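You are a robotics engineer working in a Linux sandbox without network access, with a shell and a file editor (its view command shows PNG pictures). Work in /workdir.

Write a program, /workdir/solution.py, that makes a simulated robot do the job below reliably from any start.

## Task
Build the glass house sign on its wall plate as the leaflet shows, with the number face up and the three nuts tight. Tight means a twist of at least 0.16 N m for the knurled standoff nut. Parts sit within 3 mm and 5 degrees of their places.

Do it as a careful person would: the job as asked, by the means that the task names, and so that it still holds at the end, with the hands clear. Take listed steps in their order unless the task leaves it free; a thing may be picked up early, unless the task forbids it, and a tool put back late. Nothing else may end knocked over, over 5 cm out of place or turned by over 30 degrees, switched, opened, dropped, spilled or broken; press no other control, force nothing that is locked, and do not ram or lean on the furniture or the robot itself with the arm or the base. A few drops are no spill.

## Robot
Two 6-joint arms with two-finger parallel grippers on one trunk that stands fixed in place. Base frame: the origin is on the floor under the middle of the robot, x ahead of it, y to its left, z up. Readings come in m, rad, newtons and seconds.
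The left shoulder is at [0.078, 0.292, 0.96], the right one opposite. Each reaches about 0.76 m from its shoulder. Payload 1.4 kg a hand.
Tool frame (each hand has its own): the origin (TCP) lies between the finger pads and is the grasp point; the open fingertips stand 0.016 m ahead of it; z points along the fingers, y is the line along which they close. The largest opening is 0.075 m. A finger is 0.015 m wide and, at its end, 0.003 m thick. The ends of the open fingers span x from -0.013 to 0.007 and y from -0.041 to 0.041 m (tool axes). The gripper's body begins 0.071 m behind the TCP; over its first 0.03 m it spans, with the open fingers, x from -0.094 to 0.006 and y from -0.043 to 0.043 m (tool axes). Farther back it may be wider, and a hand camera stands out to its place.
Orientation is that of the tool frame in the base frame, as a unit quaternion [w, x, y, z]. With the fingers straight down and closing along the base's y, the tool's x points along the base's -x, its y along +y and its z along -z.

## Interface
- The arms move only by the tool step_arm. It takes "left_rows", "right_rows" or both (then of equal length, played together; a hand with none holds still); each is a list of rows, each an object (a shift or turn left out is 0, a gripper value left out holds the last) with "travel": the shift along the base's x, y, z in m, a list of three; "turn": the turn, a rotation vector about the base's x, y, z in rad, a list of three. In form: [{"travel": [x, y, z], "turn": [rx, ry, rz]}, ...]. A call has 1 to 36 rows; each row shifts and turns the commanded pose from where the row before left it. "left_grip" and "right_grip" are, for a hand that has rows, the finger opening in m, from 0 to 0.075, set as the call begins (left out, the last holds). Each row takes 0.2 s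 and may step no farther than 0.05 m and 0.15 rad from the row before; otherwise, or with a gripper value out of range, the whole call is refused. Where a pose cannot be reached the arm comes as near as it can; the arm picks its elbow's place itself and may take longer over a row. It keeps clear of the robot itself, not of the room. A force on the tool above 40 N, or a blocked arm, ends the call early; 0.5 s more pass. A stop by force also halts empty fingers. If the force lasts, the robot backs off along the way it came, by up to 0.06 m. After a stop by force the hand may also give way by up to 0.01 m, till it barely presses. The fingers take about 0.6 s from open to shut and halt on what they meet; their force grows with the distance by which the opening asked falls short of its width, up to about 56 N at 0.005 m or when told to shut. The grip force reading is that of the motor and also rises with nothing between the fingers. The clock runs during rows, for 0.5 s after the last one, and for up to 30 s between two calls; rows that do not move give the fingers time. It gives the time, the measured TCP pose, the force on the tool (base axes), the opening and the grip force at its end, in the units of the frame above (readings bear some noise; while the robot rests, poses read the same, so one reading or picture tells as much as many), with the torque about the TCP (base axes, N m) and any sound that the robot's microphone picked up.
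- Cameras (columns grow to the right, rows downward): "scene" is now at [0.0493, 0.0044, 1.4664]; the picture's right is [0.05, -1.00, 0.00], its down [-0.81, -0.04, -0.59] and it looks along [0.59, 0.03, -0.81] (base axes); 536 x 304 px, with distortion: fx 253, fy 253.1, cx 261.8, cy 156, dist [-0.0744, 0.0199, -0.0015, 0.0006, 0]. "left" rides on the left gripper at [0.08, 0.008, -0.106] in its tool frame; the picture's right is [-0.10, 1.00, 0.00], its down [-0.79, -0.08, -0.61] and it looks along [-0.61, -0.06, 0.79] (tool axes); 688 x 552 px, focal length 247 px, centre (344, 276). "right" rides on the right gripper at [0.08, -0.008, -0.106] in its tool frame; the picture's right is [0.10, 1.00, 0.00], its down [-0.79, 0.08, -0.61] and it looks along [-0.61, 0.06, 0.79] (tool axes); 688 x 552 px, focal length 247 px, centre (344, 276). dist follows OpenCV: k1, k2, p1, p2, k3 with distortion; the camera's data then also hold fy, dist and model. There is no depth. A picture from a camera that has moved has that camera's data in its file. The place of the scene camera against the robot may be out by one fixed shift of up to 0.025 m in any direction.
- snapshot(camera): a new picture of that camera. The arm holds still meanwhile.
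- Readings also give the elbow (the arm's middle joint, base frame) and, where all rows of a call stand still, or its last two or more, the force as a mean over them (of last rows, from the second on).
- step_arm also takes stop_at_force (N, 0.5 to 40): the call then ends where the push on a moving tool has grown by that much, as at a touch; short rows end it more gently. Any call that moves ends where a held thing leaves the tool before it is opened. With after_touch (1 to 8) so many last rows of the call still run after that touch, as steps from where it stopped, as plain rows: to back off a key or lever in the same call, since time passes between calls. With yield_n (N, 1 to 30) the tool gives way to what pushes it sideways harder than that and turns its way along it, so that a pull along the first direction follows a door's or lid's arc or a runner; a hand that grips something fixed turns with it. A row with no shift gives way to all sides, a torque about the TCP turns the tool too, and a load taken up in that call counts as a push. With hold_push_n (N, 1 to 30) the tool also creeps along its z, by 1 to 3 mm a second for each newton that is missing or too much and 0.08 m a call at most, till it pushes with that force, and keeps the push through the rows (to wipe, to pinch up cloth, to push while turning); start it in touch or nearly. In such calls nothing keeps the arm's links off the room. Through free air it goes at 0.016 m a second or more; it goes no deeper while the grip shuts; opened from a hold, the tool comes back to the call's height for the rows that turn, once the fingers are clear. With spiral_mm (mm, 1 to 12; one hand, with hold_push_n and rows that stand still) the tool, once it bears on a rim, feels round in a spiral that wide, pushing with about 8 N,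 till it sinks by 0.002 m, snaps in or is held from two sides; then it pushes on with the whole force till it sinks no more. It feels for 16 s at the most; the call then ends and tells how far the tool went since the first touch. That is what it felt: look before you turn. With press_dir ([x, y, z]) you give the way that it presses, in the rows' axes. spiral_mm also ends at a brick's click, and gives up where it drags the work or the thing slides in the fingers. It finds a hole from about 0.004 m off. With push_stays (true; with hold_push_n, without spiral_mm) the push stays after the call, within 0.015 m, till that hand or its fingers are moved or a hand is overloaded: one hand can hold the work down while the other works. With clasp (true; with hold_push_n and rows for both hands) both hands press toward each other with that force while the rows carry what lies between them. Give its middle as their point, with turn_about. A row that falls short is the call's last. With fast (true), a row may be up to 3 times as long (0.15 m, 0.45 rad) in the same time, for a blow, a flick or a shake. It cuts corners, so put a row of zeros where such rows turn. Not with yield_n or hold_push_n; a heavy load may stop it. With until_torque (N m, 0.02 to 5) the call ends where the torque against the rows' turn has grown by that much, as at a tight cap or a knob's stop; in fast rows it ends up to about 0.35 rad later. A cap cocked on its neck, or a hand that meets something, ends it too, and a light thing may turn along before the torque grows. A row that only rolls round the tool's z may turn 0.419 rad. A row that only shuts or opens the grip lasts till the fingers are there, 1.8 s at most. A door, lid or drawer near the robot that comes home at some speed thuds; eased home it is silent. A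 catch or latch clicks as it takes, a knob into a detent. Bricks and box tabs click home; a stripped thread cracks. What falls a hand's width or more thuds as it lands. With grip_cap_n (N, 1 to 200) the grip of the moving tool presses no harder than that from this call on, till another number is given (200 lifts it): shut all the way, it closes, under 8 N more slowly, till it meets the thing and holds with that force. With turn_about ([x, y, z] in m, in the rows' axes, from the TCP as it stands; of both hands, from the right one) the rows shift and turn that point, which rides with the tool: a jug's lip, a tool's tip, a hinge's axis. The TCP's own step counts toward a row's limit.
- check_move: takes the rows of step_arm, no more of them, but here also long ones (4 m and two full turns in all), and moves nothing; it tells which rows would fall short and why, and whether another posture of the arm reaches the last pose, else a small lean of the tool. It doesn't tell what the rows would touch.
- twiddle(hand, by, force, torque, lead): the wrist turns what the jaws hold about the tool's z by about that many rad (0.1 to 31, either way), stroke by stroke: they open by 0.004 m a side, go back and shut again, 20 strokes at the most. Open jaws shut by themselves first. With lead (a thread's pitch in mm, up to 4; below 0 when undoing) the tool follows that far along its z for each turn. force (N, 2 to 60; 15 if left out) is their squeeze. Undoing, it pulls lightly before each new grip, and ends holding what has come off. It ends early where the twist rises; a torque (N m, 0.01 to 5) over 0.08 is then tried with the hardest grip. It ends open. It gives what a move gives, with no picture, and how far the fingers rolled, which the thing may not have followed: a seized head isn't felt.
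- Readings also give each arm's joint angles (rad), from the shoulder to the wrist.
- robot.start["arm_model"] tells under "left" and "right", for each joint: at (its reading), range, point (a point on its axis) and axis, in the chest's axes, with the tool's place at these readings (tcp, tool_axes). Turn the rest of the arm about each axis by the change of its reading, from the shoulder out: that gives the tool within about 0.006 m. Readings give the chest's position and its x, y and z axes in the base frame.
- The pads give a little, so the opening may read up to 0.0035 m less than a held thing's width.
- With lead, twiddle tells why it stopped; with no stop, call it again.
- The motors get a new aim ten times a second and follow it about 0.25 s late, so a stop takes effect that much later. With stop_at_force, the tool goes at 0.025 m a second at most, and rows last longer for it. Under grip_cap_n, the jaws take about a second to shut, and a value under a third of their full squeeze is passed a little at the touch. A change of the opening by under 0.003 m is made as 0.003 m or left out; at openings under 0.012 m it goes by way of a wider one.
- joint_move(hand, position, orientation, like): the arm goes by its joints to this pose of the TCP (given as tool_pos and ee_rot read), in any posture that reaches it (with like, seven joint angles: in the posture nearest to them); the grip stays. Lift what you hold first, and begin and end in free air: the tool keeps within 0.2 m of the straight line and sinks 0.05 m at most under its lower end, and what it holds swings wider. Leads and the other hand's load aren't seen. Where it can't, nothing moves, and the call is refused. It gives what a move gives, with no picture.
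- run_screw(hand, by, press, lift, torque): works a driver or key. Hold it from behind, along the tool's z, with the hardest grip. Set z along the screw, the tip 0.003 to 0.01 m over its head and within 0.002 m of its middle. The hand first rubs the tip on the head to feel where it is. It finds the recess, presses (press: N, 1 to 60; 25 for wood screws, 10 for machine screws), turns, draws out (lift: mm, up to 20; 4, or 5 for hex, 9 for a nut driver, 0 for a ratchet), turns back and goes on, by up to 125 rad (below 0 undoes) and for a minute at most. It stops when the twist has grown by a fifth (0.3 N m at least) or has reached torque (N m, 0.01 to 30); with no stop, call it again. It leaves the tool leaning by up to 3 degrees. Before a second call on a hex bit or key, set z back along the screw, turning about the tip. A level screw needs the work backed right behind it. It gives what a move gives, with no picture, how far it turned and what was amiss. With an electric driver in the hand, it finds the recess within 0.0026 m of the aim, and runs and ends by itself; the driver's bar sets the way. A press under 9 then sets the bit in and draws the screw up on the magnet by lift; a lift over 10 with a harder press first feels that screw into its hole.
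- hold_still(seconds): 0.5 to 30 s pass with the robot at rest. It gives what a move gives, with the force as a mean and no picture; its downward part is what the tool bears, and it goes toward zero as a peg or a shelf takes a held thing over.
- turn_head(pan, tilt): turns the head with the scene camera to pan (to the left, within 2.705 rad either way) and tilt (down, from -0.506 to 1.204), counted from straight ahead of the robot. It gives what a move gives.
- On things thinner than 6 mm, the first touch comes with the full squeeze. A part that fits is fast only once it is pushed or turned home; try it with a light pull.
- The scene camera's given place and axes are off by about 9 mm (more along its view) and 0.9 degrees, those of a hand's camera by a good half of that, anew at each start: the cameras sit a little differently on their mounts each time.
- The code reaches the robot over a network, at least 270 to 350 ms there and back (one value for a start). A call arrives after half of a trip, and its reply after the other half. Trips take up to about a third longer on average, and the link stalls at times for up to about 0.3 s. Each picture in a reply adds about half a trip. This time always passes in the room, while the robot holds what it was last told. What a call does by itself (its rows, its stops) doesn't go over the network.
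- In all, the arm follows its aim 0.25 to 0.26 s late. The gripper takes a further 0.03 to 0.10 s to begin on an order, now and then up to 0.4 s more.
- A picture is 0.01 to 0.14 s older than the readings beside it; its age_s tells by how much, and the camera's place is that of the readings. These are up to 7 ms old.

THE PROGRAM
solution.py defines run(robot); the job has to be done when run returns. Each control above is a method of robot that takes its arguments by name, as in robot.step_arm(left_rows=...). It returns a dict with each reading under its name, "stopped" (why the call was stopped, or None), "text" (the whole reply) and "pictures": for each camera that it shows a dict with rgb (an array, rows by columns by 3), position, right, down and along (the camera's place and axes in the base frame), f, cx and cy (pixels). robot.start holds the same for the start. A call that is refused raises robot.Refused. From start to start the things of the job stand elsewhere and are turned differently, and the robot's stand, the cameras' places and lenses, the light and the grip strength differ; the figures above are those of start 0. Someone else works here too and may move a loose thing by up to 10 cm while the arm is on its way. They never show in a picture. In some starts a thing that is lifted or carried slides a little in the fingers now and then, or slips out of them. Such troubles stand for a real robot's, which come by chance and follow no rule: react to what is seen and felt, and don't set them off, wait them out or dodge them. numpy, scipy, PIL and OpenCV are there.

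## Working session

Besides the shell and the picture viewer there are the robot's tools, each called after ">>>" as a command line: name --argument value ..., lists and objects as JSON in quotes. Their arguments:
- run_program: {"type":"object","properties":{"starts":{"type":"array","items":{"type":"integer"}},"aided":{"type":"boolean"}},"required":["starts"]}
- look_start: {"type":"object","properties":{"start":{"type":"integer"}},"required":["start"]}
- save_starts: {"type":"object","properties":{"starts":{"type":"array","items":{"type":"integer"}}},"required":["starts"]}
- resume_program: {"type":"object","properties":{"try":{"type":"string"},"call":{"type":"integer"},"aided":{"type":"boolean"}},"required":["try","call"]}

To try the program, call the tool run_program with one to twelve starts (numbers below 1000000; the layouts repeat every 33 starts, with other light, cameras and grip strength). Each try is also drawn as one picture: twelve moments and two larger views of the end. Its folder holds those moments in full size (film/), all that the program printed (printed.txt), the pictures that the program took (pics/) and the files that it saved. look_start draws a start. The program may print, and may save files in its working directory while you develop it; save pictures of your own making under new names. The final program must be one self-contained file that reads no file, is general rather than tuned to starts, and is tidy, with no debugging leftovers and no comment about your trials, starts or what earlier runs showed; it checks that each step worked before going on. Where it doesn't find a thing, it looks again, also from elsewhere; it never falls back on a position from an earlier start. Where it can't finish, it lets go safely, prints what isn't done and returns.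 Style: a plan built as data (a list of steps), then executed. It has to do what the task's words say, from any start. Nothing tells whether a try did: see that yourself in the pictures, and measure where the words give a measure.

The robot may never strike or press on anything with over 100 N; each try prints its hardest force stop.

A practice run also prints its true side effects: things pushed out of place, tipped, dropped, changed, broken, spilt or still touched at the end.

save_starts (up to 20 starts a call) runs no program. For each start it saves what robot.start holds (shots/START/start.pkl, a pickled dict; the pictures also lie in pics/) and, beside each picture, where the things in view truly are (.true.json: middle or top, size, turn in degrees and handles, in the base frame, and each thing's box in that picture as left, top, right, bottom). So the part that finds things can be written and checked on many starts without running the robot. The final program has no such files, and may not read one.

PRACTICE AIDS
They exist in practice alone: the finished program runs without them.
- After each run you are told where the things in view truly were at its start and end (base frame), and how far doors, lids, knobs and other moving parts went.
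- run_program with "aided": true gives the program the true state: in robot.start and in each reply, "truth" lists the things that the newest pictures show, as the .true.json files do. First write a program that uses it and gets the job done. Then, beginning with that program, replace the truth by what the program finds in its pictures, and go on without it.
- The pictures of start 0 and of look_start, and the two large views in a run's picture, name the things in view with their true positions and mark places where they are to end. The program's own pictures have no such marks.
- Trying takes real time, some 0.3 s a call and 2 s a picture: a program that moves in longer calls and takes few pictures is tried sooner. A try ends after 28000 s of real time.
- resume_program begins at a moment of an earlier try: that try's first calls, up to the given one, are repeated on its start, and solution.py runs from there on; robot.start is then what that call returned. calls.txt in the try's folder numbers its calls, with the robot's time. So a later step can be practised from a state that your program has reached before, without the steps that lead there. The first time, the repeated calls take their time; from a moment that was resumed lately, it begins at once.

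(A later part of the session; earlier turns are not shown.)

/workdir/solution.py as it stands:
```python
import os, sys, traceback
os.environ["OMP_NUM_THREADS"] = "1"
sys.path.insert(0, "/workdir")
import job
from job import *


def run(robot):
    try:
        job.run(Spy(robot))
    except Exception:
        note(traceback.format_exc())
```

```bash
cd /workdir && for s in 1 2; do echo "=== $s"; grep -n -B8 -A6 -m1 "TROUBLE" runs/020_start$s/dev.txt | cut -c1-260; done; echo; grep -n -A12 "TROUBLE" runs/020_start2/dev.txt | sed -n 14,30p | cut -c1-260
```

```text
=== 1
127-  set [0.0 0.8 82.9] [-0.3 0.3 83.1] [0.3 0.3 83.0] true [ 0  1 87] y-89 t0
128-  settle right [0.0 0.1 -0.1]
129-look#46 disc done | green [-0.1 0.3 -0.0 ; 0.0 0.0 0.3] 0.72/0.86 | left [-0.0 -0.1 0.1 ; 0.0 -0.0 -0.0] 0.90 | right [1.1 -0.6 0.3 ; -0.2 0.0 0.0] 0.71
130-  done [-0.1 1.4 83.4] [-0.6 0.5 83.4] [0.4 0.5 83.4] true [ 0  1 86] y-89 t0
131-=== 06: calls 174 sim 275.6 real 944 cpu 59 move 655 pic 200/84
132-## 7 short barrel on stud 1
133-plan short 0 left 45 -40 -32 0.094
134-   !! 279.2 ['left hand out of reach, approached as far as the arm can: row 5 (row 5: the arm would meet the other arm; short by 0.013 m and 0.052 rad)', 'right hand out of reach, approached as far as the arm can: row 5 (row 5: the arm would meet the other
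135:TROUBLE short barrel on stud 1 a hand was stopped on its way 279.2
136-=== t1: calls 175 sim 279.2 real 949 cpu 59 move 659 pic 200/84
137-plan short 0 left 45 -40 -32 0.094
138-   !! 283.1 ['left hand out of reach, approached as far as the arm can: row 2 (row 2: the arm would meet the other arm; short by 0.009 m and 0.035 rad)']
139-TROUBLE short barrel on stud 1 a hand was stopped on its way 283.1
140-=== t2: calls 177 sim 283.1 real 957 cpu 60 move 667 pic 200/84
141-plan short 0 left 45 -40 -32 0.094
=== 2
47-## 5 long barrel on stud 3
48-plan long 2 left 45 1 -36 0.063
49-look#15 hover | long [-0.3 0.1 0.0 ; -0.0 0.0 -0.0] 0.99 | left [-0.4 -2.0 -0.2 ; -0.1 -0.0 -0.1] 0.91
50-look#16 grasp | long [0.1 -0.0 0.0 ; -0.0 0.0 0.0] 0.85 | left [0.3 0.5 0.3 ; -0.1 -0.0 0.2] 0.87
51-  settle left [0.0 2.1 -7.4] [0.4 0.4 -0.8]
52-  grasp miss [-0.6 0.1 -0.1] true [-130  309   14] y1 t0 opening 0.0179 10.1
53-  watch right 85 0.25 0 55
54-   !! 98.3 ['heard: thud', 'stopped in row 7 (left hand): the held thing left the tool; the commanded pose is now the measured one']
55:TROUBLE long barrel on stud 3 the long has slipped out of the fingers 98.3
56-    is long [51  0 70] y -12.0 t 0
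57-    is long [-24  43  70] y -25.0 t 0
58-    is long [-153  299    9] y -67.0 t 90
59-=== t1: calls 66 sim 98.3 real 275 cpu 14 move 196 pic 62/33
60-look#17 out | left [-0.0 -0.6 0.7 ; -0.2 -0.2 -0.1] 0.92 | right [2.0 0.0 -0.2 ; -0.3 0.0 0.1] 0.74
61-  guess [-153.2 304.8 8.3] None 72 0.60 [0.7 0.7 0. ]

--
74:TROUBLE long barrel on stud 3 a hand was stopped on its way 148.2
75-    is long [51  0 70] y -12.0 t 0
76-    is long [-24  43  70] y -25.0 t 0
77-    is long [-149    2   14] y -154.0 t 0
78-=== t2: calls 87 sim 148.2 real 376 cpu 19 move 279 pic 74/40
79-   !! 149.4 ['right hand out of reach, approached as far as the arm can: row 1 (row 1: the arm would meet the other arm; short by 0.028 m and 0.035 rad)']
80:TROUBLE long barrel on stud 3 a hand was stopped on its way 149.4
81-    is long [51  0 70] y -12.0 t 0
82-    is long [-24  43  70] y -25.0 t 0
83-    is long [-149    2   14] y -154.0 t 0
84-=== t3: calls 88 sim 149.4 real 379 cpu 19 move 282 pic 74/40
85-   !! 150.6 ['right hand out of reach, approached as far as the arm can: row 1 (row 1: the arm would meet the other arm; short by 0.025 m and 0.035 rad)']
86:TROUBLE long barrel on stud 3 a hand was stopped on its way 150.6
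87-    is long [51  0 70] y -12.0 t 0
88-    is long [-24  43  70] y -25.0 t 0
89-    is long [-149    2   14] y -154.0 t 0
```

```bash
cd /workdir && for s in 3 17 7; do echo "=== $s"; grep -n -B7 -A2 -m1 "TROUBLE" runs/020_start$s/dev.txt | cut -c1-220; done; tail -5 runs/020_start4/dev.txt | cut -c1-200
```

```text
=== 3
138-look#52 done | short [0.5 -0.4 -0.1 ; -0.0 0.0 -0.0] 1.00/0.76 | left [0.1 0.0 -0.1 ; -0.0 -0.0 0.0] 0.73 | right [0.2 -0.1 -0.6 ; 0.1 0.1 0.0] 0.83
139-  done [0.5 -0.4 88.5] 0.89 true [-25 -44  97] y-21 t0 true [13  0 87] y-90 t0 [-0.1 0.0 0.2 ; 0.0 0.0 -0.1]
140-=== 09: calls 183 sim 282.7 real 894 cpu 46 move 634 pic 200/95
141-## 10 clear disc, number up
142-   hold there 0 right 45 30 90 0.08 0.06
143-  trials 0.43 0.58
144-look#53 disc hover | clear [0.0 0.0 0.0 ; -0.0 0.0 0.0] 0.27 | right [3.5 3.2 -0.1 ; -0.1 -0.3 -0.0] 0.52
145:TROUBLE clear disc, number up the clear is not where it should be 317.8
146-    is clear [  20 -235   62] y -90.0 t 0
147-=== t1: calls 185 sim 317.8 real 978 cpu 75 move 688 pic 202/96
=== 17
176-  done [0.1 -0.4 88.3] 0.97 true [-25 -44  97] y-12 t0 true [12  0 87] y-90 t0 [-0.0 -0.2 0.5 ; -0.0 0.1 -0.3]
177-=== 09: calls 226 sim 322.1 real 1111 cpu 54 move 762 pic 281/121
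178-## 10 clear disc, number up
179-   hold there 0 right 50 30 90 0.08 0.07
180-look#66 disc hover | clear [-0.2 0.4 0.0 ; -0.0 0.0 -0.0] 0.43 | right [3.8 2.1 1.0 ; 0.3 0.2 -0.2] 0.53
181-  trials 0.35 0.44 0.44 0.44 0.44 0.44 0.45 0.38
182-look#67 disc near | clear [-0.0 0.0 0.0 ; 0.0 0.0 -0.0] 0.18 | right [1.6 1.0 1.0 ; 0.5 0.2 0.4] 0.43
183:TROUBLE clear disc, number up the clear is not where it should be 335.4
184-    is clear [  20 -235   62] y -90.0 t 0
185-=== t1: calls 230 sim 335.4 real 1136 cpu 60 move 778 pic 284/123
=== 7
81-=== 05: calls 103 sim 143.2 real 460 cpu 23 move 320 pic 112/55
82-## 6 green disc
83-   hold there -30 right 45 -50 -90 0.08 0.08
84-   hold there -45 right 15 60 90 0.08 0.08
85-   hold there -15 right 35 -30 -90 0.05 0.07
86-   hold here 15 left -60 -40 -90 0.08 0.05
87-look#28 disc hover | green [-0.1 -0.2 0.0 ; 0.0 -0.0 0.0] 0.29 | left [0.8 -0.8 -0.1 ; -0.0 0.0 0.2] 0.47
88:TROUBLE green disc the green is not where it should be 179.5
89-    is green [ 20 235  62] y -90.0 t 0
90-=== t1: calls 105 sim 179.5 real 597 cpu 74 move 370 pic 114/56
    disc = self.disc("clear")
  File "/workdir/job.py", line 497, in disc
    return next(part for part in self.parts if part.name == kind)
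StopIteration
```

```bash
cd /workdir && for s in 0 28 31 6 8; do grep "^===" runs/020_start$s/dev.txt | tail -1; done; ls -l --time-style=full-iso runs/020_start31/dev.txt runs/020_start1/dev.txt solution.py; grep "^===" runs/020_start0/dev.txt | cut -c1-80; grep "!!" runs/020_start1/dev.txt | head -1; grep -B6 -m1 "other arm" runs/020_start2/dev.txt | cut -c1-400
```

```text
=== t4: calls 752 sim 1653.2 real 8860 cpu 140 move 8187 pic 525/254
=== t4: calls 927 sim 1863.4 real 10081 cpu 167 move 9307 pic 602/294
=== t5: calls 1204 sim 2361.5 real 14121 cpu 191 move 13176 pic 748/357
=== t7: calls 568 sim 1053.1 real 4763 cpu 175 move 4056 pic 523/237
=== t4: calls 384 sim 615.8 real 2683 cpu 110 move 2064 pic 501/192
-rw-r--r-- 1 agent agent 12194 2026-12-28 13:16:40.572658752 +0000 runs/020_start1/dev.txt
-rw-r--r-- 1 agent agent 73074 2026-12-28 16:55:57.182029956 +0000 runs/020_start31/dev.txt
-rw-r--r-- 1 agent agent   236 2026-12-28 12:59:30.576621106 +0000 solution.py
=== 00: calls 3 sim 3.5 real 13 cpu 4 move 5 pic 1/1
=== 01: calls 12 sim 15.8 real 38 cpu 5 move 20 pic 11/7
=== 02: calls 18 sim 23.7 real 57 cpu 7 move 29 pic 19/11
=== 03: calls 37 sim 52.8 real 158 cpu 11 move 105 pic 39/21
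=== 04: calls 56 sim 81.5 real 249 cpu 14 move 171 pic 61/31
=== 05: calls 76 sim 112.1 real 331 cpu 17 move 230 pic 80/41
=== 06: calls 122 sim 175.2 real 599 cpu 32 move 406 pic 150/67
=== 07: calls 145 sim 208.7 real 715 cpu 36 move 494 pic 172/79
=== 08: calls 164 sim 236.2 real 795 cpu 40 move 550 pic 192/89
=== 09: calls 183 sim 264.6 real 887 cpu 44 move 622 pic 208/99
=== 10: calls 225 sim 324.7 real 1146 cpu 59 move 811 pic 263/121
=== 11: calls 253 sim 367.9 real 1319 cpu 69 move 951 pic 286/133
=== 12: calls 273 sim 398.1 real 1445 cpu 73 move 1053 pic 306/143
=== 13: calls 292 sim 425.4 real 1529 cpu 77 move 1113 pic 327/153
=== 14: calls 311 sim 478.7 real 1928 cpu 81 move 1497 pic 337/160
=== 15: calls 479 sim 914.1 real 4804 cpu 102 move 4279 pic 412/192
=== 16: calls 595 sim 1249.0 real 6667 cpu 118 move 6084 pic 455/217
=== 17: calls 736 sim 1624.0 real 8807 cpu 136 move 8149 pic 514/246
=== t1: calls 740 sim 1631.8 real 8823 cpu 137 move 8161 pic 517/248
=== t2: calls 744 sim 1639.0 real 8836 cpu 138 move 8170 pic 520/250
=== t3: calls 748 sim 1646.1 real 8848 cpu 139 move 8179 pic 522/252
=== t4: calls 752 sim 1653.2 real 8860 cpu 140 move 8187 pic 525/254
   !! 279.2 ['left hand out of reach, approached as far as the arm can: row 5 (row 5: the arm would meet the other arm; short by 0.013 m and 0.052 rad)', 'right hand out of reach, approached as far as the arm can: row 5 (row 5: the arm would meet the other arm; short by 0.02 m and 0.017 rad)', 'stopped in row 5 (left hand): the arm was blocked (hand on the other arm); the commanded pose is now the measured one']
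look#20 hover | long [1.1 1.0 0.0 ; 0.0 -0.0 -7.1] 1.00 | left [0.7 -3.0 -0.2 ; -0.1 0.0 -0.3] 0.94
look#21 grasp | long [0.1 0.1 0.0 ; 0.0 -0.0 0.1] 0.60 | left [1.4 1.6 0.9 ; -0.1 -0.1 0.4] 0.81
  settle left [-0.3 -1.3 -7.2] [-0.1 -0.3 -0.7]
  grasp miss [0.6 0.6 1.1] true [-152  298    9] y-61 t90 opening 0.0183 13.9
look#22 put | left [1.9 -0.6 0.4 ; 0.2 -0.2 -0.1] 0.78
  settle left [0.2 0.1 -4.6] [0.7 -0.6 0.1]
   !! 148.2 ['right hand out of reach, approached as far as the arm can: row 5 (row 5: the arm would meet the other arm; short by 0.023 m and 0.035 rad)']
```

```bash
cd /workdir && cat replay.py; for s in 0 28 31; do echo == $s; grep "gauge" runs/020_start$s/dev.txt | head -9 | cut -c1-120; done
```

```text
from arm import *
from show import sheet
import pickle,glob,sys
from m0 import draw
def load(run,n): return pickle.load(open(f'/workdir/runs/{run}/log/{int(n):03d}.pkl','rb'))
def build(state):
    S,ops=state; B=[]
    for name,p,R,par in S:
        sh=board_shapes() if name=='board' else plate_shapes() if name=='plate' else part_shapes(name,ANY if par is not None and par>0 and name not in POSTS else LIGHT) if name in RADIUS else gripper_shapes(round(ops[name=='right'],3),0.0012) if name!='camera' else []
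        B.append(Body(name,Pose(p,R),None,sh))
    for b,s in zip(B,S): b.parent=None if s[3] is None else B[s[3]]
    return B
def views(e,which='state'):
    B=build(e[which]); V=[]
    for cam,p in e['pics']:
        v=View(Picture(p),B[-2+(cam=='right')],B[:-2]); v.search(2); v.tag=f"{cam[0]} {e['tag']}"; V.append(v)
    return B,V
def label(im,t):
    im=np.ascontiguousarray(im); cv2.putText(im,t,(3,14),0,0.5,(0,0,255),1); return im
if __name__=='__main__':
    # run cols scale half centre(hand letter, p plate or f full) overlay looks
    run,cols,scale,half,who,over=sys.argv[1:7]; ims=[]
    for n in sys.argv[7:]:
        only=n[-1] if n[-1] in 'lr' else None; n=n.rstrip('lr')
        B,V=views(load(run,n))
        for v in V:
            if only and v.tag[0]!=only: continue
            if over=='0': v.edges=v.edges[:1]; v.owner=v.owner[:1]; v.weight=v.weight[:1]; v.found=v.found[:1]; v.normal=v.normal[:1]
            c=None if who=='f' else ((B[1].world()([0,0,0.1]) if who=='p' else B[-4+(who=='r')].world()([0.006,0,0.016])-0.012*Z),int(half))
            ims.append(label(draw(v,int(scale),crop=c),n+' '+v.tag))
    sheet(ims,int(cols))
== 0
  gauge bush 0 112.3 9 0.35 true [ 50   0 114] y-7 t6
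  gauge bush 1 108.8 50 0.57 true [-25  44 110] y7 t0
  gauge bush 2 109.3 61 0.62 true [-25 -43 110] y6 t0
  gauge bush 0 108.8 13 0.38 true [ 50   1 110] y-2 t0
  gauge bush 1 109.3 59 0.61 true [-25  44 110] y2 t0
  gauge bush 2 109.3 68 0.66 true [-24 -43 110] y7 t0
  gauge nut 0 122.8 -35 0.07 true [ 50  -1 122] y5 t0
  gauge nut 1 115.8 32 0.49 true [-24  44 122] y6 t0
  gauge nut 2 113.8 27 0.46 true [-26 -43 122] y0 t0
== 28
  gauge bush 0 108.8 -0 0.30 true [ 50   0 110] y11 t0
  gauge bush 1 108.8 66 0.68 true [-25  43 110] y7 t0
  gauge bush 2 109.3 73 0.70 true [-25 -44 110] y8 t0
  gauge nut 0 122.8 -42 0.03 true [ 50  -1 122] y-20 t0
  gauge nut 1 113.8 37 0.52 true [-24  44 122] y8 t0
  gauge nut 2 113.8 40 0.54 true [-26 -43 122] y-8 t0
  gauge nut 0 122.8 -39 0.04 true [ 50  -1 122] y-20 t0
  gauge nut 1 113.8 35 0.51 true [-24  44 122] y8 t0
  gauge nut 2 113.8 33 0.50 true [-26 -43 122] y-8 t0
== 31
  gauge bush 0 112.3 16 0.51 true [ 50   0 114] y18 t5
  gauge bush 1 112.3 38 0.70 true [-25  43 114] y20 t4
  gauge bush 2 113.3 38 0.72 true [-25 -44 114] y14 t3
  gauge bush 0 110.3 20 0.56 true [ 49   0 110] y28 t0
  gauge bush 1 109.8 5 0.35 true [-26  42 110] y27 t0
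  gauge bush 2 112.3 41 0.75 true [-25 -44 110] y27 t0
  gauge bush 0 109.8 22 0.58 true [ 49   0 110] y33 t0
  gauge bush 1 109.8 29 0.60 true [-26  43 110] y21 t0
  gauge bush 2 111.3 38 0.71 true [-25 -44 110] y18 t0
```

```bash
cd /workdir && awk '/^## 15/,/^## 17/' runs/020_start0/dev.txt | grep -v "settle\|^look" | cut -c1-110 | awk '!/^stroke /|| NR%4==0' | head -90
```

```text
## 15 nut tight on stud 1
plan nut 0 right 54 12 26 0.1205
  grasp miss [-1.3 1.3 0.1] true [-130 -205    8] y1 t0 opening 0.0223 14.4
  watch left 85 0.25 0 65
  trials 0.50 0.50 0.54
  aim [0.5 0.1 122.6] true [ 50   1 130] y30 t6
  down [0.2 -0.1 122.0] 
  down [0.2 -0.3 121.5] 
  down [0.2 -0.0 120.5] 
  fed [0.4 0.3 120.6] true [ 50   1 128] y28 t0
  done [0.4 0.2 121.0] 0.84 true [ 50   1 128] y8 t0 true [13  0 87] y-90 t0 [0.3 -0.3 0.3 ; 0.1 -0.1 0.1]
strokes right 55 56 -4
stroke 3 nut -59 est 120.4 0.17 true [ 50   1 128] y131 t0
stroke 7 nut -61 est 119.9 0.13 true [ 50   0 127] y-110 t0
stroke 11 nut -60 est 119.1 0.14 true [ 51   0 126] y10 t0
stroke 15 nut -59 est 118.5 0.14 true [ 51   0 126] y132 t0
stroke 19 nut -59 est 117.9 0.11 true [ 51   0 125] y-98 t0
stroke 23 nut -58 est 117.2 0.06 true [ 51   0 124] y26 t0
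stroke 27 nut -60 est 116.6 0.14 true [ 51   0 124] y148 t0
stroke 31 nut -59 est 115.9 0.21 true [ 51   0 123] y-85 t0
firm 33 nut -53 est 115.9 0.19 twist 0.06 43.1 true [ 51   0 123] y161 t0 true [13  0 87] y-90 t0
firm 34 nut -52 est 115.7 0.12 twist -0.01 43.5 true [ 51   0 123] y109 t0 true [13  0 87] y-90 t0
firm 35 nut -52 est 115.6 0.02 twist -0.11 43.0 true [ 50   0 122] y57 t0 true [13  0 87] y-90 t0
   !! 825.8 ['stopped in row 7 (right hand): the torque grew by the amount asked; the commanded pose is now th
firm 36 nut -41 est 115.6 0.29 twist 0.16 43.3 true [ 50  -1 122] y16 t0 true [13  0 87] y-92 t0
   !! 834.9 ['stopped in row 3 (right hand): the torque grew by the amount asked; the commanded pose is now th
firm 37 nut -4 est 115.3 0.25 twist 0.12 42.1 true [ 50  -1 122] y12 t0 true [13  0 87] y-92 t0
   !! 845.0 ['stopped in row 3 (right hand): the torque grew by the amount asked; the commanded pose is now th
firm 38 nut -3 est 115.4 0.32 twist 0.19 40.1 true [ 50  -1 122] y9 t0 true [12  0 87] y-91 t0
   !! 853.0 ['stopped in row 3 (right hand): the torque grew by the amount asked; the commanded pose is now th
firm 39 nut -2 est 115.5 0.32 twist 0.19 39.5 true [ 50  -1 122] y7 t0 true [12  0 87] y-91 t0
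   !! 861.9 ['stopped in row 3 (right hand): the torque grew by the amount asked; the commanded pose is now th
firm 40 nut -1 est 115.5 0.37 twist 0.24 39.8 true [ 50  -1 122] y6 t0 true [13  0 87] y-92 t0
   !! 871.0 ['stopped in row 3 (right hand): the torque grew by the amount asked; the commanded pose is now th
firm 41 nut 0 est 115.4 0.35 twist 0.22 40.1 true [ 50  -1 122] y6 t0 true [13  0 87] y-92 t0
   !! 880.2 ['stopped in row 3 (right hand): the torque grew by the amount asked; the commanded pose is now th
firm 42 nut -1 est 115.5 0.31 twist 0.18 41.2 true [ 50  -1 122] y5 t0 true [13  0 87] y-92 t0
   !! 889.6 ['stopped in row 4 (right hand): the torque grew by the amount asked; the commanded pose is now th
firm 43 nut 0 est 115.5 0.35 twist 0.22 40.7 true [ 50  -1 122] y5 t0 true [13  0 87] y-92 t0
   !! 898.5 ['stopped in row 2 (right hand): the torque grew by the amount asked; the commanded pose is now th
firm 44 nut 3 est 115.5 0.03 twist -0.10 55.9 true [ 50   0 122] y8 t0 true [12  0 87] y-89 t0
   !! 909.2 ['stopped in row 3 (right hand): the torque grew by the amount asked; the commanded pose is now th
firm 45 nut -4 est 115.3 0.51 twist 0.38 55.4 true [ 50  -1 122] y4 t0 true [13  0 87] y-92 t0
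=== 15: calls 479 sim 914.1 real 4804 cpu 102 move 4279 pic 412/192
## 16 nut tight on stud 2
plan nut 1 right 45 4 33 0.1205
  grasp miss [-0.6 -0.5 -0.5] true [-130 -258    7] y1 t0 opening 0.0218 14.0
  watch left 85 0.25 0 55
  aim [0.4 -0.1 127.6] true [-24  44 135] y29 t0
  down [-0.1 0.3 121.7] 
  down [-0.3 0.7 121.0] 
  fed [0.3 -0.4 121.0] true [-24  44 128] y30 t0
  done [0.0 -0.5 121.0] 0.70 true [-24  44 128] y11 t0 true [12  0 87] y-91 t0 [-0.2 0.6 0.2 ; -0.0 0.1 -1.8]
strokes left 45 12 -68
stroke 0 nut -79 est 120.9 0.16 true [-24  44 128] y-68 t0
stroke 4 nut -81 est 120.0 0.12 true [-24  44 127] y-25 t0
stroke 8 nut -81 est 119.1 0.16 true [-24  44 126] y20 t0
stroke 12 nut -79 est 118.2 0.14 true [-24  44 125] y69 t0
stroke 16 nut -75 est 117.4 0.1 true [-24  44 125] y113 t0
stroke 20 nut -82 est 116.5 0.07 true [-24  44 124] y153 t0
firm 24 nut -72 est 115.9 0.1 twist 0.00 43.1 true [-24  44 123] y-139 t0 true [13  0 87] y-92 t0
firm 25 nut -69 est 116.1 0.11 twist 0.01 41.3 true [-24  44 123] y152 t0 true [13  0 87] y-91 t0
firm 26 nut -70 est 116.0 0.15 twist 0.05 41.5 true [-24  44 122] y82 t0 true [13  0 87] y-92 t0
   !! 1211.5 ['stopped in row 9 (left hand): the torque grew by the amount asked; the commanded pose is now th
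firm 27 nut -63 est 116.0 0.22 twist 0.12 41.7 true [-24  44 122] y19 t0 true [13  0 87] y-92 t0
   !! 1220.9 ['stopped in row 2 (left hand): the torque grew by the amount asked; the commanded pose is now th
firm 28 nut -10 est 115.7 0.33 twist 0.23 42.0 true [-24  44 122] y9 t0 true [13  0 87] y-92 t0
   !! 1228.5 ['stopped in row 3 (left hand): the torque grew by the amount asked; the commanded pose is now th
firm 29 nut -1 est 115.9 0.3 twist 0.20 42.7 true [-24  44 122] y8 t0 true [12  0 87] y-91 t0
   !! 1236.3 ['stopped in row 3 (left hand): the torque grew by the amount asked; the commanded pose is now th
firm 30 nut -2 est 115.8 0.32 twist 0.22 41.2 true [-24  44 122] y6 t0 true [13  0 87] y-92 t0
   !! 1244.2 ['stopped in row 3 (left hand): the torque grew by the amount asked; the commanded pose is now th
firm 31 nut -1 est 115.8 0.38 twist 0.28 43.1 true [-24  44 122] y5 t0 true [13  0 87] y-92 t0
=== 16: calls 595 sim 1249.0 real 6667 cpu 118 move 6084 pic 455/217
## 17 nut tight on stud 3
```

```bash
cd /workdir && sed -n '400,425p' runs/020_start0/calls.txt | cut -c1-200; awk '/^## 17/,/^## 18/' runs/020_start31/dev.txt | grep -v "settle\|^look" | cut -c1-110 | awk '!/^(stroke|firm) /|| NR%4==0' | head -70
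```

```text
400 742.0 s step_arm
401 746.1 s step_arm
402 750.2 s step_arm
403 750.5 s snapshot
404 755.7 s step_arm
405 759.0 s step_arm
406 763.4 s step_arm
407 766.6 s step_arm
408 770.7 s step_arm
409 774.6 s step_arm
410 778.8 s step_arm
411 782.0 s step_arm
412 782.3 s snapshot
413 787.3 s step_arm
414 791.1 s step_arm
415 793.6 s step_arm
416 796.8 s step_arm
417 800.1 s step_arm
418 800.5 s snapshot
419 803.6 s step_arm
420 806.4 s step_arm
421 809.6 s step_arm
422 810.0 s snapshot
423 812.8 s step_arm
424 815.7 s step_arm
425 819.0 s step_arm
## 17 nut tight on stud 3
plan nut 2 right 54 14 35 0.1205
  trials 0.47 0.60
  grasp miss [-0.5 -0.2 -0.2] true [-130 -309    7] y0 t0 opening 0.0222 14.3
  watch left 85 0.25 0 55
  aim [-0.5 0.1 122.5] true [-26 -43 130] y21 t2
  down [-0.4 -0.0 120.1] 
  fed [-0.8 -0.4 120.8] true [-26 -43 128] y22 t0
  done [-0.2 -0.5 120.8] 0.96 true [-26 -43 128] y2 t0 true [12  0 87] y-91 t0 [-0.9 -0.5 0.4 ; -0.1 0.1 -0.8]
strokes left 55 18 -62
stroke 1 nut -80 est 120.3 0.14 true [-26 -43 128] y-156 t0
stroke 5 nut -79 est 119.6 0.13 true [-26 -44 127] y-112 t0
stroke 9 nut -78 est 118.7 0.16 true [-25 -44 126] y-69 t0
stroke 13 nut -78 est 117.9 0.09 true [-25 -44 125] y-27 t0
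stroke 17 nut -78 est 117.2 0.13 true [-25 -44 124] y34 t0
stroke 21 nut -77 est 116.3 0.07 true [-25 -44 123] y77 t0
firm 25 nut -74 est 115.7 0.14 twist 0.01 41.7 true [-25 -44 123] y134 t0 true [12 -1 87] y-90 t0
   !! 1988.0 ['stopped in row 7 (left hand): the torque grew by the amount asked; the commanded pose is now th
   !! 1997.7 ['stopped in row 3 (left hand): the torque grew by the amount asked; the commanded pose is now th
   !! 2006.2 ['stopped in row 3 (left hand): the torque grew by the amount asked; the commanded pose is now th
   !! 2014.6 ['stopped in row 2 (left hand): the torque grew by the amount asked; the commanded pose is now th
   !! 2023.2 ['stopped in row 3 (left hand): the torque grew by the amount asked; the commanded pose is now th
   !! 2031.4 ['stopped in row 2 (left hand): the torque grew by the amount asked; the commanded pose is now th
   !! 2040.1 ['stopped in row 2 (left hand): the torque grew by the amount asked; the commanded pose is now th
   !! 2048.8 ['stopped in row 2 (left hand): the torque grew by the amount asked; the commanded pose is now th
   !! 2057.7 ['stopped in row 2 (left hand): the torque grew by the amount asked; the commanded pose is now th
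   !! 2065.5 ['stopped in row 3 (left hand): the torque grew by the amount asked; the commanded pose is now th
   !! 2074.5 ['stopped in row 2 (left hand): the torque grew by the amount asked; the commanded pose is now th
   !! 2082.7 ['stopped in row 3 (left hand): the torque grew by the amount asked; the commanded pose is now th
   !! 2090.8 ['stopped in row 2 (left hand): the torque grew by the amount asked; the commanded pose is now th
   !! 2099.6 ['stopped in row 2 (left hand): the torque grew by the amount asked; the commanded pose is now th
   !! 2107.5 ['stopped in row 3 (left hand): the torque grew by the amount asked; the commanded pose is now th
   !! 2115.6 ['stopped in row 3 (left hand): the torque grew by the amount asked; the commanded pose is now th
   !! 2125.4 ['stopped in row 3 (left hand): the torque grew by the amount asked; the commanded pose is now th
   !! 2133.8 ['stopped in row 2 (left hand): the torque grew by the amount asked; the commanded pose is now th
   !! 2142.9 ['stopped in row 3 (left hand): the torque grew by the amount asked; the commanded pose is now th
   !! 2151.0 ['stopped in row 3 (left hand): the torque grew by the amount asked; the commanded pose is now th
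   !! 2159.2 ['stopped in row 2 (left hand): the torque grew by the amount asked; the commanded pose is now th
   !! 2168.0 ['stopped in row 2 (left hand): the torque grew by the amount asked; the commanded pose is now th
   !! 2176.8 ['stopped in row 2 (left hand): the torque grew by the amount asked; the commanded pose is now th
   !! 2184.3 ['stopped in row 2 (left hand): the torque grew by the amount asked; the commanded pose is now th
   !! 2192.0 ['stopped in row 2 (left hand): the torque grew by the amount asked; the commanded pose is now th
   !! 2201.4 ['stopped in row 3 (left hand): the torque grew by the amount asked; the commanded pose is now th
   !! 2209.5 ['stopped in row 2 (left hand): the torque grew by the amount asked; the commanded pose is now th
TROUBLE nut tight on stud 3 the nut doesn't come tight 2211.0
=== t1: calls 1108 sim 2211.0 real 13163 cpu 181 move 12259 pic 716/337
strokes left 55 18 -62
   !! 2225.8 ['stopped in row 2 (left hand): the torque grew by the amount asked; the commanded pose is now th
firm 0 nut 3 est 115.4 0.04 twist -0.08 39.9 true [-25 -44 122] y1 t0 true [12  0 87] y-89 t0
   !! 2235.7 ['stopped in row 3 (left hand): the torque grew by the amount asked; the commanded pose is now th
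   !! 2244.0 ['stopped in row 2 (left hand): the torque grew by the amount asked; the commanded pose is now th
firm 2 nut 2 est 115.3 0.09 twist -0.03 39.9 true [-25 -43 122] y0 t0 true [12  0 87] y-90 t0
   !! 2252.2 ['stopped in row 2 (left hand): the torque grew by the amount asked; the commanded pose is now th
   !! 2260.5 ['stopped in row 3 (left hand): the torque grew by the amount asked; the commanded pose is now th
firm 4 nut 2 est 115.3 0.06 twist -0.06 39.6 true [-24 -44 122] y1 t0 true [12  0 87] y-89 t0
   !! 2270.5 ['stopped in row 4 (left hand): the torque grew by the amount asked; the commanded pose is now th
   !! 2279.1 ['stopped in row 2 (left hand): the torque grew by the amount asked; the commanded pose is now th
firm 6 nut 2 est 115.4 0.12 twist 0.00 39.7 true [-25 -43 122] y0 t0 true [12  0 87] y-90 t0
   !! 2288.3 ['stopped in row 3 (left hand): the torque grew by the amount asked; the commanded pose is now th
   !! 2297.3 ['stopped in row 3 (left hand): the torque grew by the amount asked; the commanded pose is now th
firm 8 nut -1 est 115.3 0.17 twist 0.05 52.2 true [-26 -43 122] y-1 t0 true [12  0 87] y-92 t0
   !! 2304.9 ['stopped in row 2 (left hand): the torque grew by the amount asked; the commanded pose is now th
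   !! 2313.8 ['stopped in row 2 (left hand): the torque grew by the amount asked; the commanded pose is now th
firm 10 nut 3 est 115.2 0.06 twist -0.06 52.1 true [-24 -44 122] y4 t0 true [12  0 87] y-89 t0
   !! 2322.7 ['stopped in row 2 (left hand): the torque grew by the amount asked; the commanded pose is now th
   !! 2330.8 ['stopped in row 3 (left hand): the torque grew by the amount asked; the commanded pose is now th
firm 12 nut -5 est 115.2 0.32 twist 0.20 51.9 true [-26 -43 122] y2 t0 true [12  0 87] y-92 t0
   !! 2338.8 ['stopped in row 2 (left hand): the torque grew by the amount asked; the commanded pose is now th
   !! 2348.1 ['stopped in row 3 (left hand): the torque grew by the amount asked; the commanded pose is now th
firm 14 nut -6 est 115.0 0.4 twist 0.28 52.6 true [-26 -43 122] y-1 t0 true [12  0 87] y-92 t0
```

```bash
cd /workdir && awk '/^## 8/,/^## 9/' runs/020_start4/dev.txt | grep -v "settle\|    is" | cut -c1-190 | head -40; awk '/^## 10/,/^## 12/' runs/020_start4/dev.txt | grep -v "    is" | cut -c1-200 | head -70
```

```text
## 8 short barrel on stud 2
plan short 1 left 45 -31 -31 0.094
look#47 hover | short [0.0 0.0 -0.0 ; -0.0 0.0 -0.0] -1.00 | left [0.6 1.2 0.4 ; -0.0 0.2 -0.1] 0.73
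TROUBLE short barrel on stud 2 the short is not where it should be 249.7
=== t1: calls 168 sim 249.7 real 853 cpu 42 move 590 pic 212/88
look#48 out | left [1.7 0.1 2.4 ; -0.2 -0.5 0.1] 0.83 | right [0.5 1.0 2.9 ; 0.1 -0.6 0.1] 0.90
  guess [-114.0 10.4 7.0] None 92 0.87 [0. 0. 1.]
look#49 peer | left [-1.0 -0.6 -1.5 ; 0.2 0.2 -0.3] 0.82
look#50 peer | right [0.3 0.8 0.9 ; -0.0 -0.3 0.1] 0.89
  confirm long 82 0.48 short 222 0.87 bush 72 0.51 nut 172 0.74 [-112.0 9.4 7.0] [0. 0. 1.]
  found true [-114    9    8] y-12 t0
plan short 1 right 45 27 27 0.094
look#51 hover | short [0.4 0.9 0.0 ; -0.0 0.0 -0.0] 0.86 | right [2.0 -2.2 0.4 ; -0.1 -0.1 -0.3] 0.85
look#52 grasp | short [0.3 0.0 0.0 ; -0.0 0.0 -0.0] 0.75 | right [0.9 1.2 1.0 ; 0.0 -0.2 0.2] 0.76
  grasp miss [2.8 0.9 2.3] true [-114    9    8] y-11 t0 opening 0.0178 9.5
  watch left 85 0.25 0 55
  moved short [-1.0 0.0 -0.0 ; -0.0 0.0 0.0]
look#53 over | short [-0.5 0.2 -1.4 ; -0.2 0.1 0.2] 0.97/1.00 | left [-1.3 0.5 0.5 ; -0.1 -0.1 0.1] 0.78 | right [-0.3 -2.1 -0.3 ; -0.1 0.1 -0.1] 0.87
look#54 aim | short [-0.1 0.0 0.1 ; -0.2 -0.3 0.2] 0.90/0.93 | left [0.0 -0.1 0.1 ; -0.0 -0.0 -0.0] 0.75 | right [-0.0 0.5 -0.4 ; 0.0 -0.0 0.1] 0.81
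  aim [-0.7 -0.2 120.7] true [-26  43 129] y-12 t0
  down [0.3 -0.7 120.7] 
  down [0.2 -0.7 118.0] 
look#55 fed | short [0.0 -0.0 0.0 ; -0.1 -0.1 0.1] 0.93/1.00 | left [0.0 0.1 -0.0 ; 0.0 -0.0 -0.0] 0.76 | right [-0.4 0.4 0.2 ; -0.0 -0.0 0.1] 0.80
  fed [-0.2 -0.3 118.2] true [-25  43 127] y-12 t0
look#56 done | short [-0.0 -0.7 -0.3 ; 0.0 0.0 -0.0] 0.99/0.79 | left [0.0 0.2 -0.5 ; 0.0 0.1 0.0] 0.75 | right [0.5 0.2 1.0 ; 0.1 -0.1 -0.1] 0.81
  done [-0.0 -0.7 88.3] 0.89 true [-25  43  97] y-12 t0 true [13  0 87] y-90 t0 [0.4 0.4 0.4 ; -0.0 0.1 0.2]
=== 08: calls 195 sim 295.6 real 998 cpu 49 move 694 pic 244/102
## 9 short barrel on stud 3
## 10 clear disc, number up
   hold there 1 right 35 0 90 0.08 0.08
look#63 disc hover | clear [0.1 0.2 0.0 ; -0.0 0.0 0.0] 0.71 | right [2.9 -0.7 2.3 ; 0.7 0.0 0.0] 0.67
look#64 disc near | clear [0.0 -0.1 -0.0 ; -0.0 -0.0 -0.0] 0.70 | right [0.0 -0.4 0.5 ; 0.3 0.1 0.1] 0.69
  settle right [0.2 -2.2 -2.0]
look#65 disc at | right [-0.3 2.2 -0.2 ; -0.1 0.1 0.3] 0.65
  settle right [-0.4 -3.5 -0.0] [-1.0 -2.8 -0.8] [-0.4 -0.3 0.2]
  rim true [  20 -235   63] y-90 t0 opening 0.005
look#66 disc up | clear [0.2 0.2 -0.0 ; 0.0 0.0 -0.2] 0.62 | right [-0.3 1.0 -1.5 ; 0.1 0.3 0.0] 0.69
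  watch left 70 0.22 0 55
look#67 over | clear [0.0 -0.2 -0.1 ; 0.0 -0.1 0.2] 0.81/0.69 | left [-0.6 0.0 0.4 ; -0.2 -0.2 0.1] 0.75 | right [-2.1 2.1 -1.8 ; -0.3 0.2 0.7] 0.80
look#68 aim | clear [-0.1 -0.2 0.0 ; 0.2 -0.2 0.2] 0.75/0.86 | left [-0.1 0.0 -0.3 ; 0.0 0.0 0.0] 0.83 | right [0.9 -1.9 -0.3 ; -0.0 0.0 -0.2] 0.87
  aim [1.1 -2.0 128.4] [1.4 -1.5 128.7] [0.8 -1.5 128.5] true [  1  -1 132] y-90 t0
look#69 aim | clear [0.0 -0.0 -0.1 ; 0.0 -0.1 -0.0] 0.73/0.86 | left [-0.0 -0.1 0.0 ; -0.0 -0.0 -0.0] 0.83 | right [0.1 0.1 0.3 ; 0.0 -0.0 0.0] 0.86
  aim [1.1 -2.6 128.5] [1.6 -1.9 128.5] [0.7 -1.9 128.2] true [  1  -2 132] y-90 t0
look#70 aim | clear [-0.0 -0.0 0.0 ; 0.0 -0.0 0.0] 0.77/0.87 | left [0.0 0.0 0.1 ; -0.0 -0.0 -0.0] 0.83 | right [-0.1 -0.4 0.1 ; -0.0 -0.0 -0.0] 0.86
  aim [0.2 -0.7 127.3] [0.4 -0.4 127.1] [0.1 -0.4 127.3] true [  1   0 130] y-89 t0
  down [0.4 0.1 117.6] [0.4 0.2 117.7] [0.3 0.2 117.9] 
look#71 fed | clear [-0.1 0.0 0.2 ; -0.0 0.0 0.0] 0.67/0.87 | left [-0.0 -0.1 -0.1 ; -0.0 -0.0 -0.0] 0.82 | right [0.0 -0.1 -0.3 ; 0.0 0.1 -0.0] 0.82
  fed [0.7 0.1 117.2] [0.7 0.1 117.4] [0.6 0.1 117.6] true [  1   0 121] y-89 t0
look#72 disc low | clear [-0.1 0.0 -0.0 ; 0.0 0.1 -0.0] 0.67/0.88 | left [0.0 -0.0 -0.0 ; 0.0 -0.0 -0.0] 0.83 | right [0.1 -0.0 -0.0 ; -0.0 -0.0 -0.0] 0.83
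  low [0.3 1.6 110.6] [-0.1 1.0 110.7] [0.6 1.0 110.9] true [  0   2 114] y-89 t0
look#73 disc low | clear [0.0 -0.0 -0.1 ; -0.0 0.1 0.0] 0.66/0.88 | left [-0.0 -0.0 -0.1 ; -0.0 -0.0 -0.0] 0.82 | right [0.4 -0.1 0.2 ; 0.0 -0.0 -0.0] 0.81
  low [1.1 -0.5 111.3] [1.0 -0.6 111.1] [1.1 -0.6 110.8] true [  1   0 114] y-89 t0
look#74 disc low | clear [-0.0 -0.0 -0.3 ; 0.0 0.1 0.0] 0.72/0.87 | left [0.3 0.3 -0.2 ; 0.0 -0.0 0.0] 0.82 | right [-0.4 0.4 -0.3 ; 0.0 0.1 0.0] 0.79
  low [-0.1 -0.9 108.2] [-0.2 -1.0 107.8] [-0.0 -1.0 108.0] true [  0  -1 111] y-89 t0
look#75 disc low | clear [-0.1 -0.0 0.1 ; 0.0 -0.0 0.0] 0.80/0.88 | left [0.0 -0.1 -0.0 ; 0.0 -0.0 -0.0] 0.82 | right [0.0 0.0 0.2 ; -0.0 -0.0 -0.1] 0.81
  low [0.1 -0.7 107.1] [-0.0 -0.9 106.7] [0.2 -0.9 106.8] true [  0   0 110] y-89 t0
look#76 disc low | clear [-0.0 -0.0 0.0 ; -0.0 0.0 0.0] 0.79/0.88 | left [-0.0 -0.1 -0.1 ; 0.0 0.0 -0.0] 0.82 | right [-0.0 0.0 -0.0 ; -0.0 -0.0 -0.0] 0.81
  low [0.2 -0.3 107.0] [0.1 -0.4 106.6] [0.3 -0.4 106.7] true [  0   0 110] y-89 t0
look#77 disc down | clear [0.5 0.2 0.5 ; -0.1 -0.1 -0.0] 0.75/0.85 | left [-0.1 -0.2 0.0 ; -0.0 0.0 -0.0] 0.80 | right [0.0 1.7 1.5 ; 0.1 -0.2 0.1] 0.80
  set [0.5 1.1 104.0] [0.7 1.4 104.2] [0.3 1.4 104.1] true [  0   2 108] y-89 t0
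  settle right [0.3 -1.4 -0.6]
look#78 disc done | clear [-0.3 0.0 -0.0 ; 0.0 -0.0 -0.2] 0.57/0.86 | left [0.0 0.3 0.3 ; -0.0 -0.0 -0.0] 0.82 | right [1.4 -1.0 0.6 ; 0.1 0.1 -0.3] 0.78
  done [0.1 0.9 104.7] [0.5 1.6 104.7] [-0.2 1.6 104.7] true [  0   2 107] y-90 t0
=== 10: calls 263 sim 398.5 real 1381 cpu 73 move 961 pic 338/140
## 11 bush on stud 1
plan bush 0 right 57 22 20 0.115
look#79 hover | bush [0.2 -0.1 0.0 ; -0.0 -0.0 -0.0] 0.91 | right [0.7 1.3 0.7 ; 0.2 -0.0 0.0] 0.79
look#80 grasp | bush [0.0 0.0 0.0 ; -0.0 0.0 0.0] 0.88 | right [0.8 -1.4 0.6 ; -0.0 0.0 -0.4] 0.72
  settle right [0.6 -0.2 -6.3] [1.3 0.0 0.3]
  grasp miss [-0.5 -0.0 -0.2] true [-130  -50   13] y0 t0 opening 0.0205 9.2
  watch left 85 0.25 0 65
look#81 over | bush [-0.2 0.0 0.6 ; 0.0 -0.8 -0.0] 0.85/0.95 | left [-0.3 -0.4 0.3 ; 0.0 -0.0 0.0] 0.71 | right [-0.5 -1.0 0.1 ; -0.1 0.1 -0.0] 0.52
look#82 aim | bush [-0.2 0.0 -0.0 ; 0.0 -0.9 -0.0] 0.85/0.93 | left [-0.0 0.0 -0.0 ; 0.0 0.0 0.0] 0.70 | right [-0.1 0.3 0.3 ; 0.1 -0.2 0.1] 0.54
  aim [-0.2 -0.6 129.9] true [ 50   0 131] y-2 t2
  down [-0.3 -0.9 120.4] 
look#83 fed | bush [-0.2 0.1 0.2 ; -0.0 -0.3 0.1] 0.95/0.90 | left [-0.1 0.1 -0.0 ; -0.0 -0.0 0.0] 0.70 | right [-0.1 0.3 -0.1 ; 0.1 0.1 0.1] 0.54
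  fed [0.1 -0.3 120.4] true [ 50   0 121] y-2 t1
  trials 0.47 0.48 0.45 0.46 0.49 0.46 0.46 0.49
  moved bush [0.0 -0.0 4.0 ; 0.0 0.0 0.0]
look#84 done | bush [0.3 0.1 3.5 ; -0.0 0.0 -0.0] 0.61/0.84 | left [0.0 0.2 -0.1 ; 0.0 -0.0 0.0] 0.72 | right [-0.1 -0.4 -0.4 ; -0.2 0.0 -0.1] 0.49
  done [0.3 0.1 113.3] 0.72 true [ 50   0 114] y-2 t7 true [12  0 87] y-89 t0 [-0.4 -1.0 0.3 ; -0.0 0.0 0.9]
=== 11: calls 282 sim 429.5 real 1464 cpu 78 move 1021 pic 355/150
## 12 bush on stud 2
```

```bash
cd /workdir && awk '/^## 14/,0' runs/020_start4/dev.txt | grep -v "    is" | cut -c1-220 | head -40; for s in 0 6 8 28 31; do echo == $s; awk '/^## 10/,/^## 15/' runs/020_start$s/dev.txt | grep "  done \|  set \|hold\|  rim" | cut -c1-130; done
```

```text
## 14 bushes down in the glass
look#99 peer | right [-0.8 1.5 0.6 ; 0.0 -0.0 0.1] 0.86
look#100 peer | left [-0.8 -1.0 0.7 ; -0.1 -0.1 -0.1] 0.84
  gauge bush 0 112.3 5 0.33 true [ 50   0 114] y-2 t7
  gauge bush 1 112.8 62 0.64 true [-26  43 114] y10 t4
  gauge bush 2 113.3 89 0.81 true [-25 -43 114] y10 t1
   hold there 0 left -35 0 -90 0.07 0.08
look#101 disc hover | clear [-0.1 0.0 -0.0 ; 0.0 -0.0 -0.0] 0.79 | left [0.2 1.6 1.6 ; -0.1 0.2 -0.1] 0.72
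look#102 disc near | clear [0.1 -0.0 -0.0 ; -0.0 -0.0 -0.0] 0.59 | left [-0.6 1.0 0.9 ; -0.0 -0.1 -0.1] 0.75
  settle left [1.5 -1.2 0.2]
look#103 disc at | left [-0.6 -0.6 0.4 ; -0.1 0.1 -0.1] 0.76
  settle left [-0.3 -1.2 -1.2] [-0.5 -0.1 -0.4]
  rim true [  0   2 107] y-90 t0 opening 0.005
   !! 540.1 ['heard: thud', 'stopped in row 14 (left hand): the force on the tool passed its limit at 40 N (the readings are from after the stop); the commanded pose is now the measured one']
  settle left [0.5 -0.2 3.1] [0.4 -0.2 4.6] [1.0 -0.4 4.3] [0.8 -0.3 3.9] [0.5 -0.3 3.3] [0.4 -0.3 2.6]
  trials 0.42 0.43 0.43 0.43 0.31 0.32 0.43 0.43
look#104 peer | left [0.3 0.1 -0.5 ; 0.0 -0.2 0.1] 0.43
  trials 0.30 0.30 0.39 0.26 0.25 0.32 0.31 0.31
look#105 peer | right [7.4 8.1 -19.2 ; 1.7 1.4 2.4] 0.42
  gauge bush 0 108.8 -28 0.11 true [ -6 -55 133] y-170 t180
  gauge bush 1 110.8 -60 -0.03 true [-72 -36 133] y-95 t0
  gauge bush 2 113.3 -41 0.07 true [ -6 -55 133] y-170 t180
   hold there 1 left -35 0 -90 0.07 0.07
look#106 disc hover | clear [-0.0 0.0 -0.0 ; -0.0 -0.0 -0.0] 0.18 | left [-0.9 -2.7 -0.8 ; 0.1 -0.2 -0.1] 0.53
TROUBLE bushes down in the glass the clear is not where it should be 572.8
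=== t2: calls 359 sim 572.8 real 2143 cpu 97 move 1625 pic 411/182
Traceback (most recent call last):
  File "solution.py", line 10, in run
    job.run(Spy(robot))
    ~~~~~~~^^^^^^^^^^^^
  File "/workdir/job.py", line 701, in run
    if not carry_out(job, step):
           ~~~~~~~~~^^^^^^^^^^^
  File "/workdir/job.py", line 690, in carry_out
    if attempt(job, *step):
       ~~~~~~~^^^^^^^^^^^^
  File "/workdir/job.py", line 678, in attempt
    action(job, *arguments)
    ~~~~~~^^^^^^^^^^^^^^^^^
  File "/workdir/job.py", line 569, in seat_bushes
== 0
   hold there 0 right 45 0 90 0.08 0.08
  rim true [  20 -235   63] y-90 t0 opening 0.0048
  set [-1.5 1.0 104.4] [-1.7 0.7 104.6] [-1.4 0.7 104.5] true [ -1   1 107] y-89 t0
  done [-1.5 1.1 104.7] [-1.7 0.8 104.7] [-1.3 0.8 104.7] true [ -1   1 107] y-89 t0
  done [-0.3 -0.0 113.4] 0.73 true [ 50   0 114] y-7 t6 true [13  0 87] y-90 t0 [0.9 -0.8 0.4 ; -0.1 -0.1 -0.2]
  done [-0.5 0.2 109.0] 0.49 true [-25  44 110] y7 t0 true [13  0 87] y-90 t0 [0.7 -0.3 0.4 ; 0.0 0.1 -0.8]
  done [-0.2 0.4 109.6] 0.79 true [-25 -43 110] y6 t0 true [13  0 87] y-90 t0 [0.6 -0.3 0.3 ; 0.0 0.1 -0.5]
   hold there -1 right 45 0 90 0.07 0.08
  rim true [  0   1 107] y-89 t0 opening 0.0048
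== 6
   hold there 0 right 55 -10 90 0.08 0.08
  rim true [  20 -235   63] y-90 t0 opening 0.0047
  set [0.1 -0.4 104.3] [0.1 -0.3 104.5] [0.0 -0.3 104.6] true [  0   0 108] y-90 t0
  done [-0.1 -0.2 104.7] [-0.1 -0.2 104.7] [-0.1 -0.2 104.7] true [  0   0 107] y-90 t0
  done [0.0 0.3 109.8] 0.71 true [ 50   0 110] y14 t0 true [12  0 87] y-90 t0 [0.5 0.2 0.3 ; 0.0 0.1 -0.5]
  done [-0.2 0.3 109.6] 0.89 true [-24  43 110] y21 t0 true [13  0 87] y-90 t0 [0.3 -0.1 0.2 ; -0.0 -0.1 -0.5]
  done [0.2 -0.3 109.7] 0.73 true [-24 -43 110] y6 t0 true [13  0 87] y-90 t0 [0.6 -0.0 0.3 ; 0.1 -0.1 -0.5]
== 8
   hold there 0 right 50 -10 90 0.08 0.08
  rim true [  20 -235   63] y-90 t0 opening 0.0049
  set [0.6 0.4 104.3] [0.6 0.4 104.4] [0.6 0.4 104.4] true [  1   0 108] y-89 t0
  done [0.5 0.7 104.7] [0.4 0.6 104.7] [0.5 0.6 104.7] true [  1   0 107] y-89 t0
  done [-0.0 0.5 109.7] 0.69 true [ 50   1 110] y17 t0 true [13  0 87] y-90 t0 [0.3 -0.2 0.1 ; 0.0 -0.0 -0.2]
  done [0.0 0.0 109.5] 0.72 true [-25  43 110] y5 t0 true [13  0 87] y-90 t0 [0.1 -0.1 0.2 ; 0.1 0.0 0.0]
  done [0.5 0.1 113.8] 0.55 true [-25 -43 114] y4 t7 true [13  0 87] y-90 t0 [-0.2 -0.2 0.4 ; 0.0 -0.0 -0.1]
   hold there -1 right 20 0 -90 0.08 0.08
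  rim true [  1   0 107] y-89 t0 opening 0.0049
== 28
   hold there 0 right 35 0 90 0.08 0.08
  rim true [  20 -235   63] y-90 t0 opening 0.0047
  set [0.2 -0.4 104.2] [0.2 -0.2 104.3] [0.1 -0.2 104.4] true [  1   0 108] y-89 t0
  done [-0.0 -0.1 104.7] [0.1 0.1 104.7] [-0.2 0.1 104.7] true [  1   0 107] y-89 t0
  done [0.1 0.2 109.5] 0.62 true [ 50   0 110] y11 t0 true [13  0 87] y-90 t0 [0.4 -1.0 0.4 ; -0.0 -0.0 -0.1]
  done [-0.0 -0.2 109.4] 0.74 true [-25  43 110] y7 t0 true [13  0 87] y-90 t0 [0.6 -0.1 0.4 ; 0.1 -0.0 -0.5]
  done [0.1 0.1 109.7] 0.79 true [-25 -44 110] y8 t0 true [13  0 87] y-90 t0 [0.6 -0.1 0.4 ; 0.1 -0.1 -0.2]
== 31
   hold there 0 right 40 0 90 0.08 0.08
  rim true [  20 -235   63] y-90 t0 opening 0.0048
  set [0.3 -0.6 104.8] [0.4 -0.3 104.8] [0.2 -0.3 104.6] true [  1  -1 107] y-90 t0
  done [-0.6 -1.4 104.7] [-0.6 -1.3 104.7] [-0.7 -1.3 104.7] true [  0  -1 107] y-90 t0
  done [-0.0 -0.1 110.3] 0.63 true [ 50   0 114] y18 t7 true [13  0 87] y-90 t0 [-0.2 -0.7 0.4 ; -0.1 0.0 -0.1]
  done [-0.5 -0.3 113.5] 0.64 true [-24  43 114] y20 t7 true [13  0 87] y-90 t0 [0.5 -0.1 0.2 ; -0.0 -0.0 -0.5]
  done [0.0 -0.3 113.4] 0.74 true [-25 -44 114] y14 t3 true [13  0 87] y-90 t0 [0.7 -0.4 0.1 ; 0.0 0.0 -0.2]
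   hold there 0 right 35 0 -90 0.08 0.08
  rim true [  0  -2 108] y-90 t0 opening 0.0048
   hold there -1 right 35 0 -90 0.08 0.08
  rim true [ -1  -1 108] y-89 t0 opening 0.0048
```

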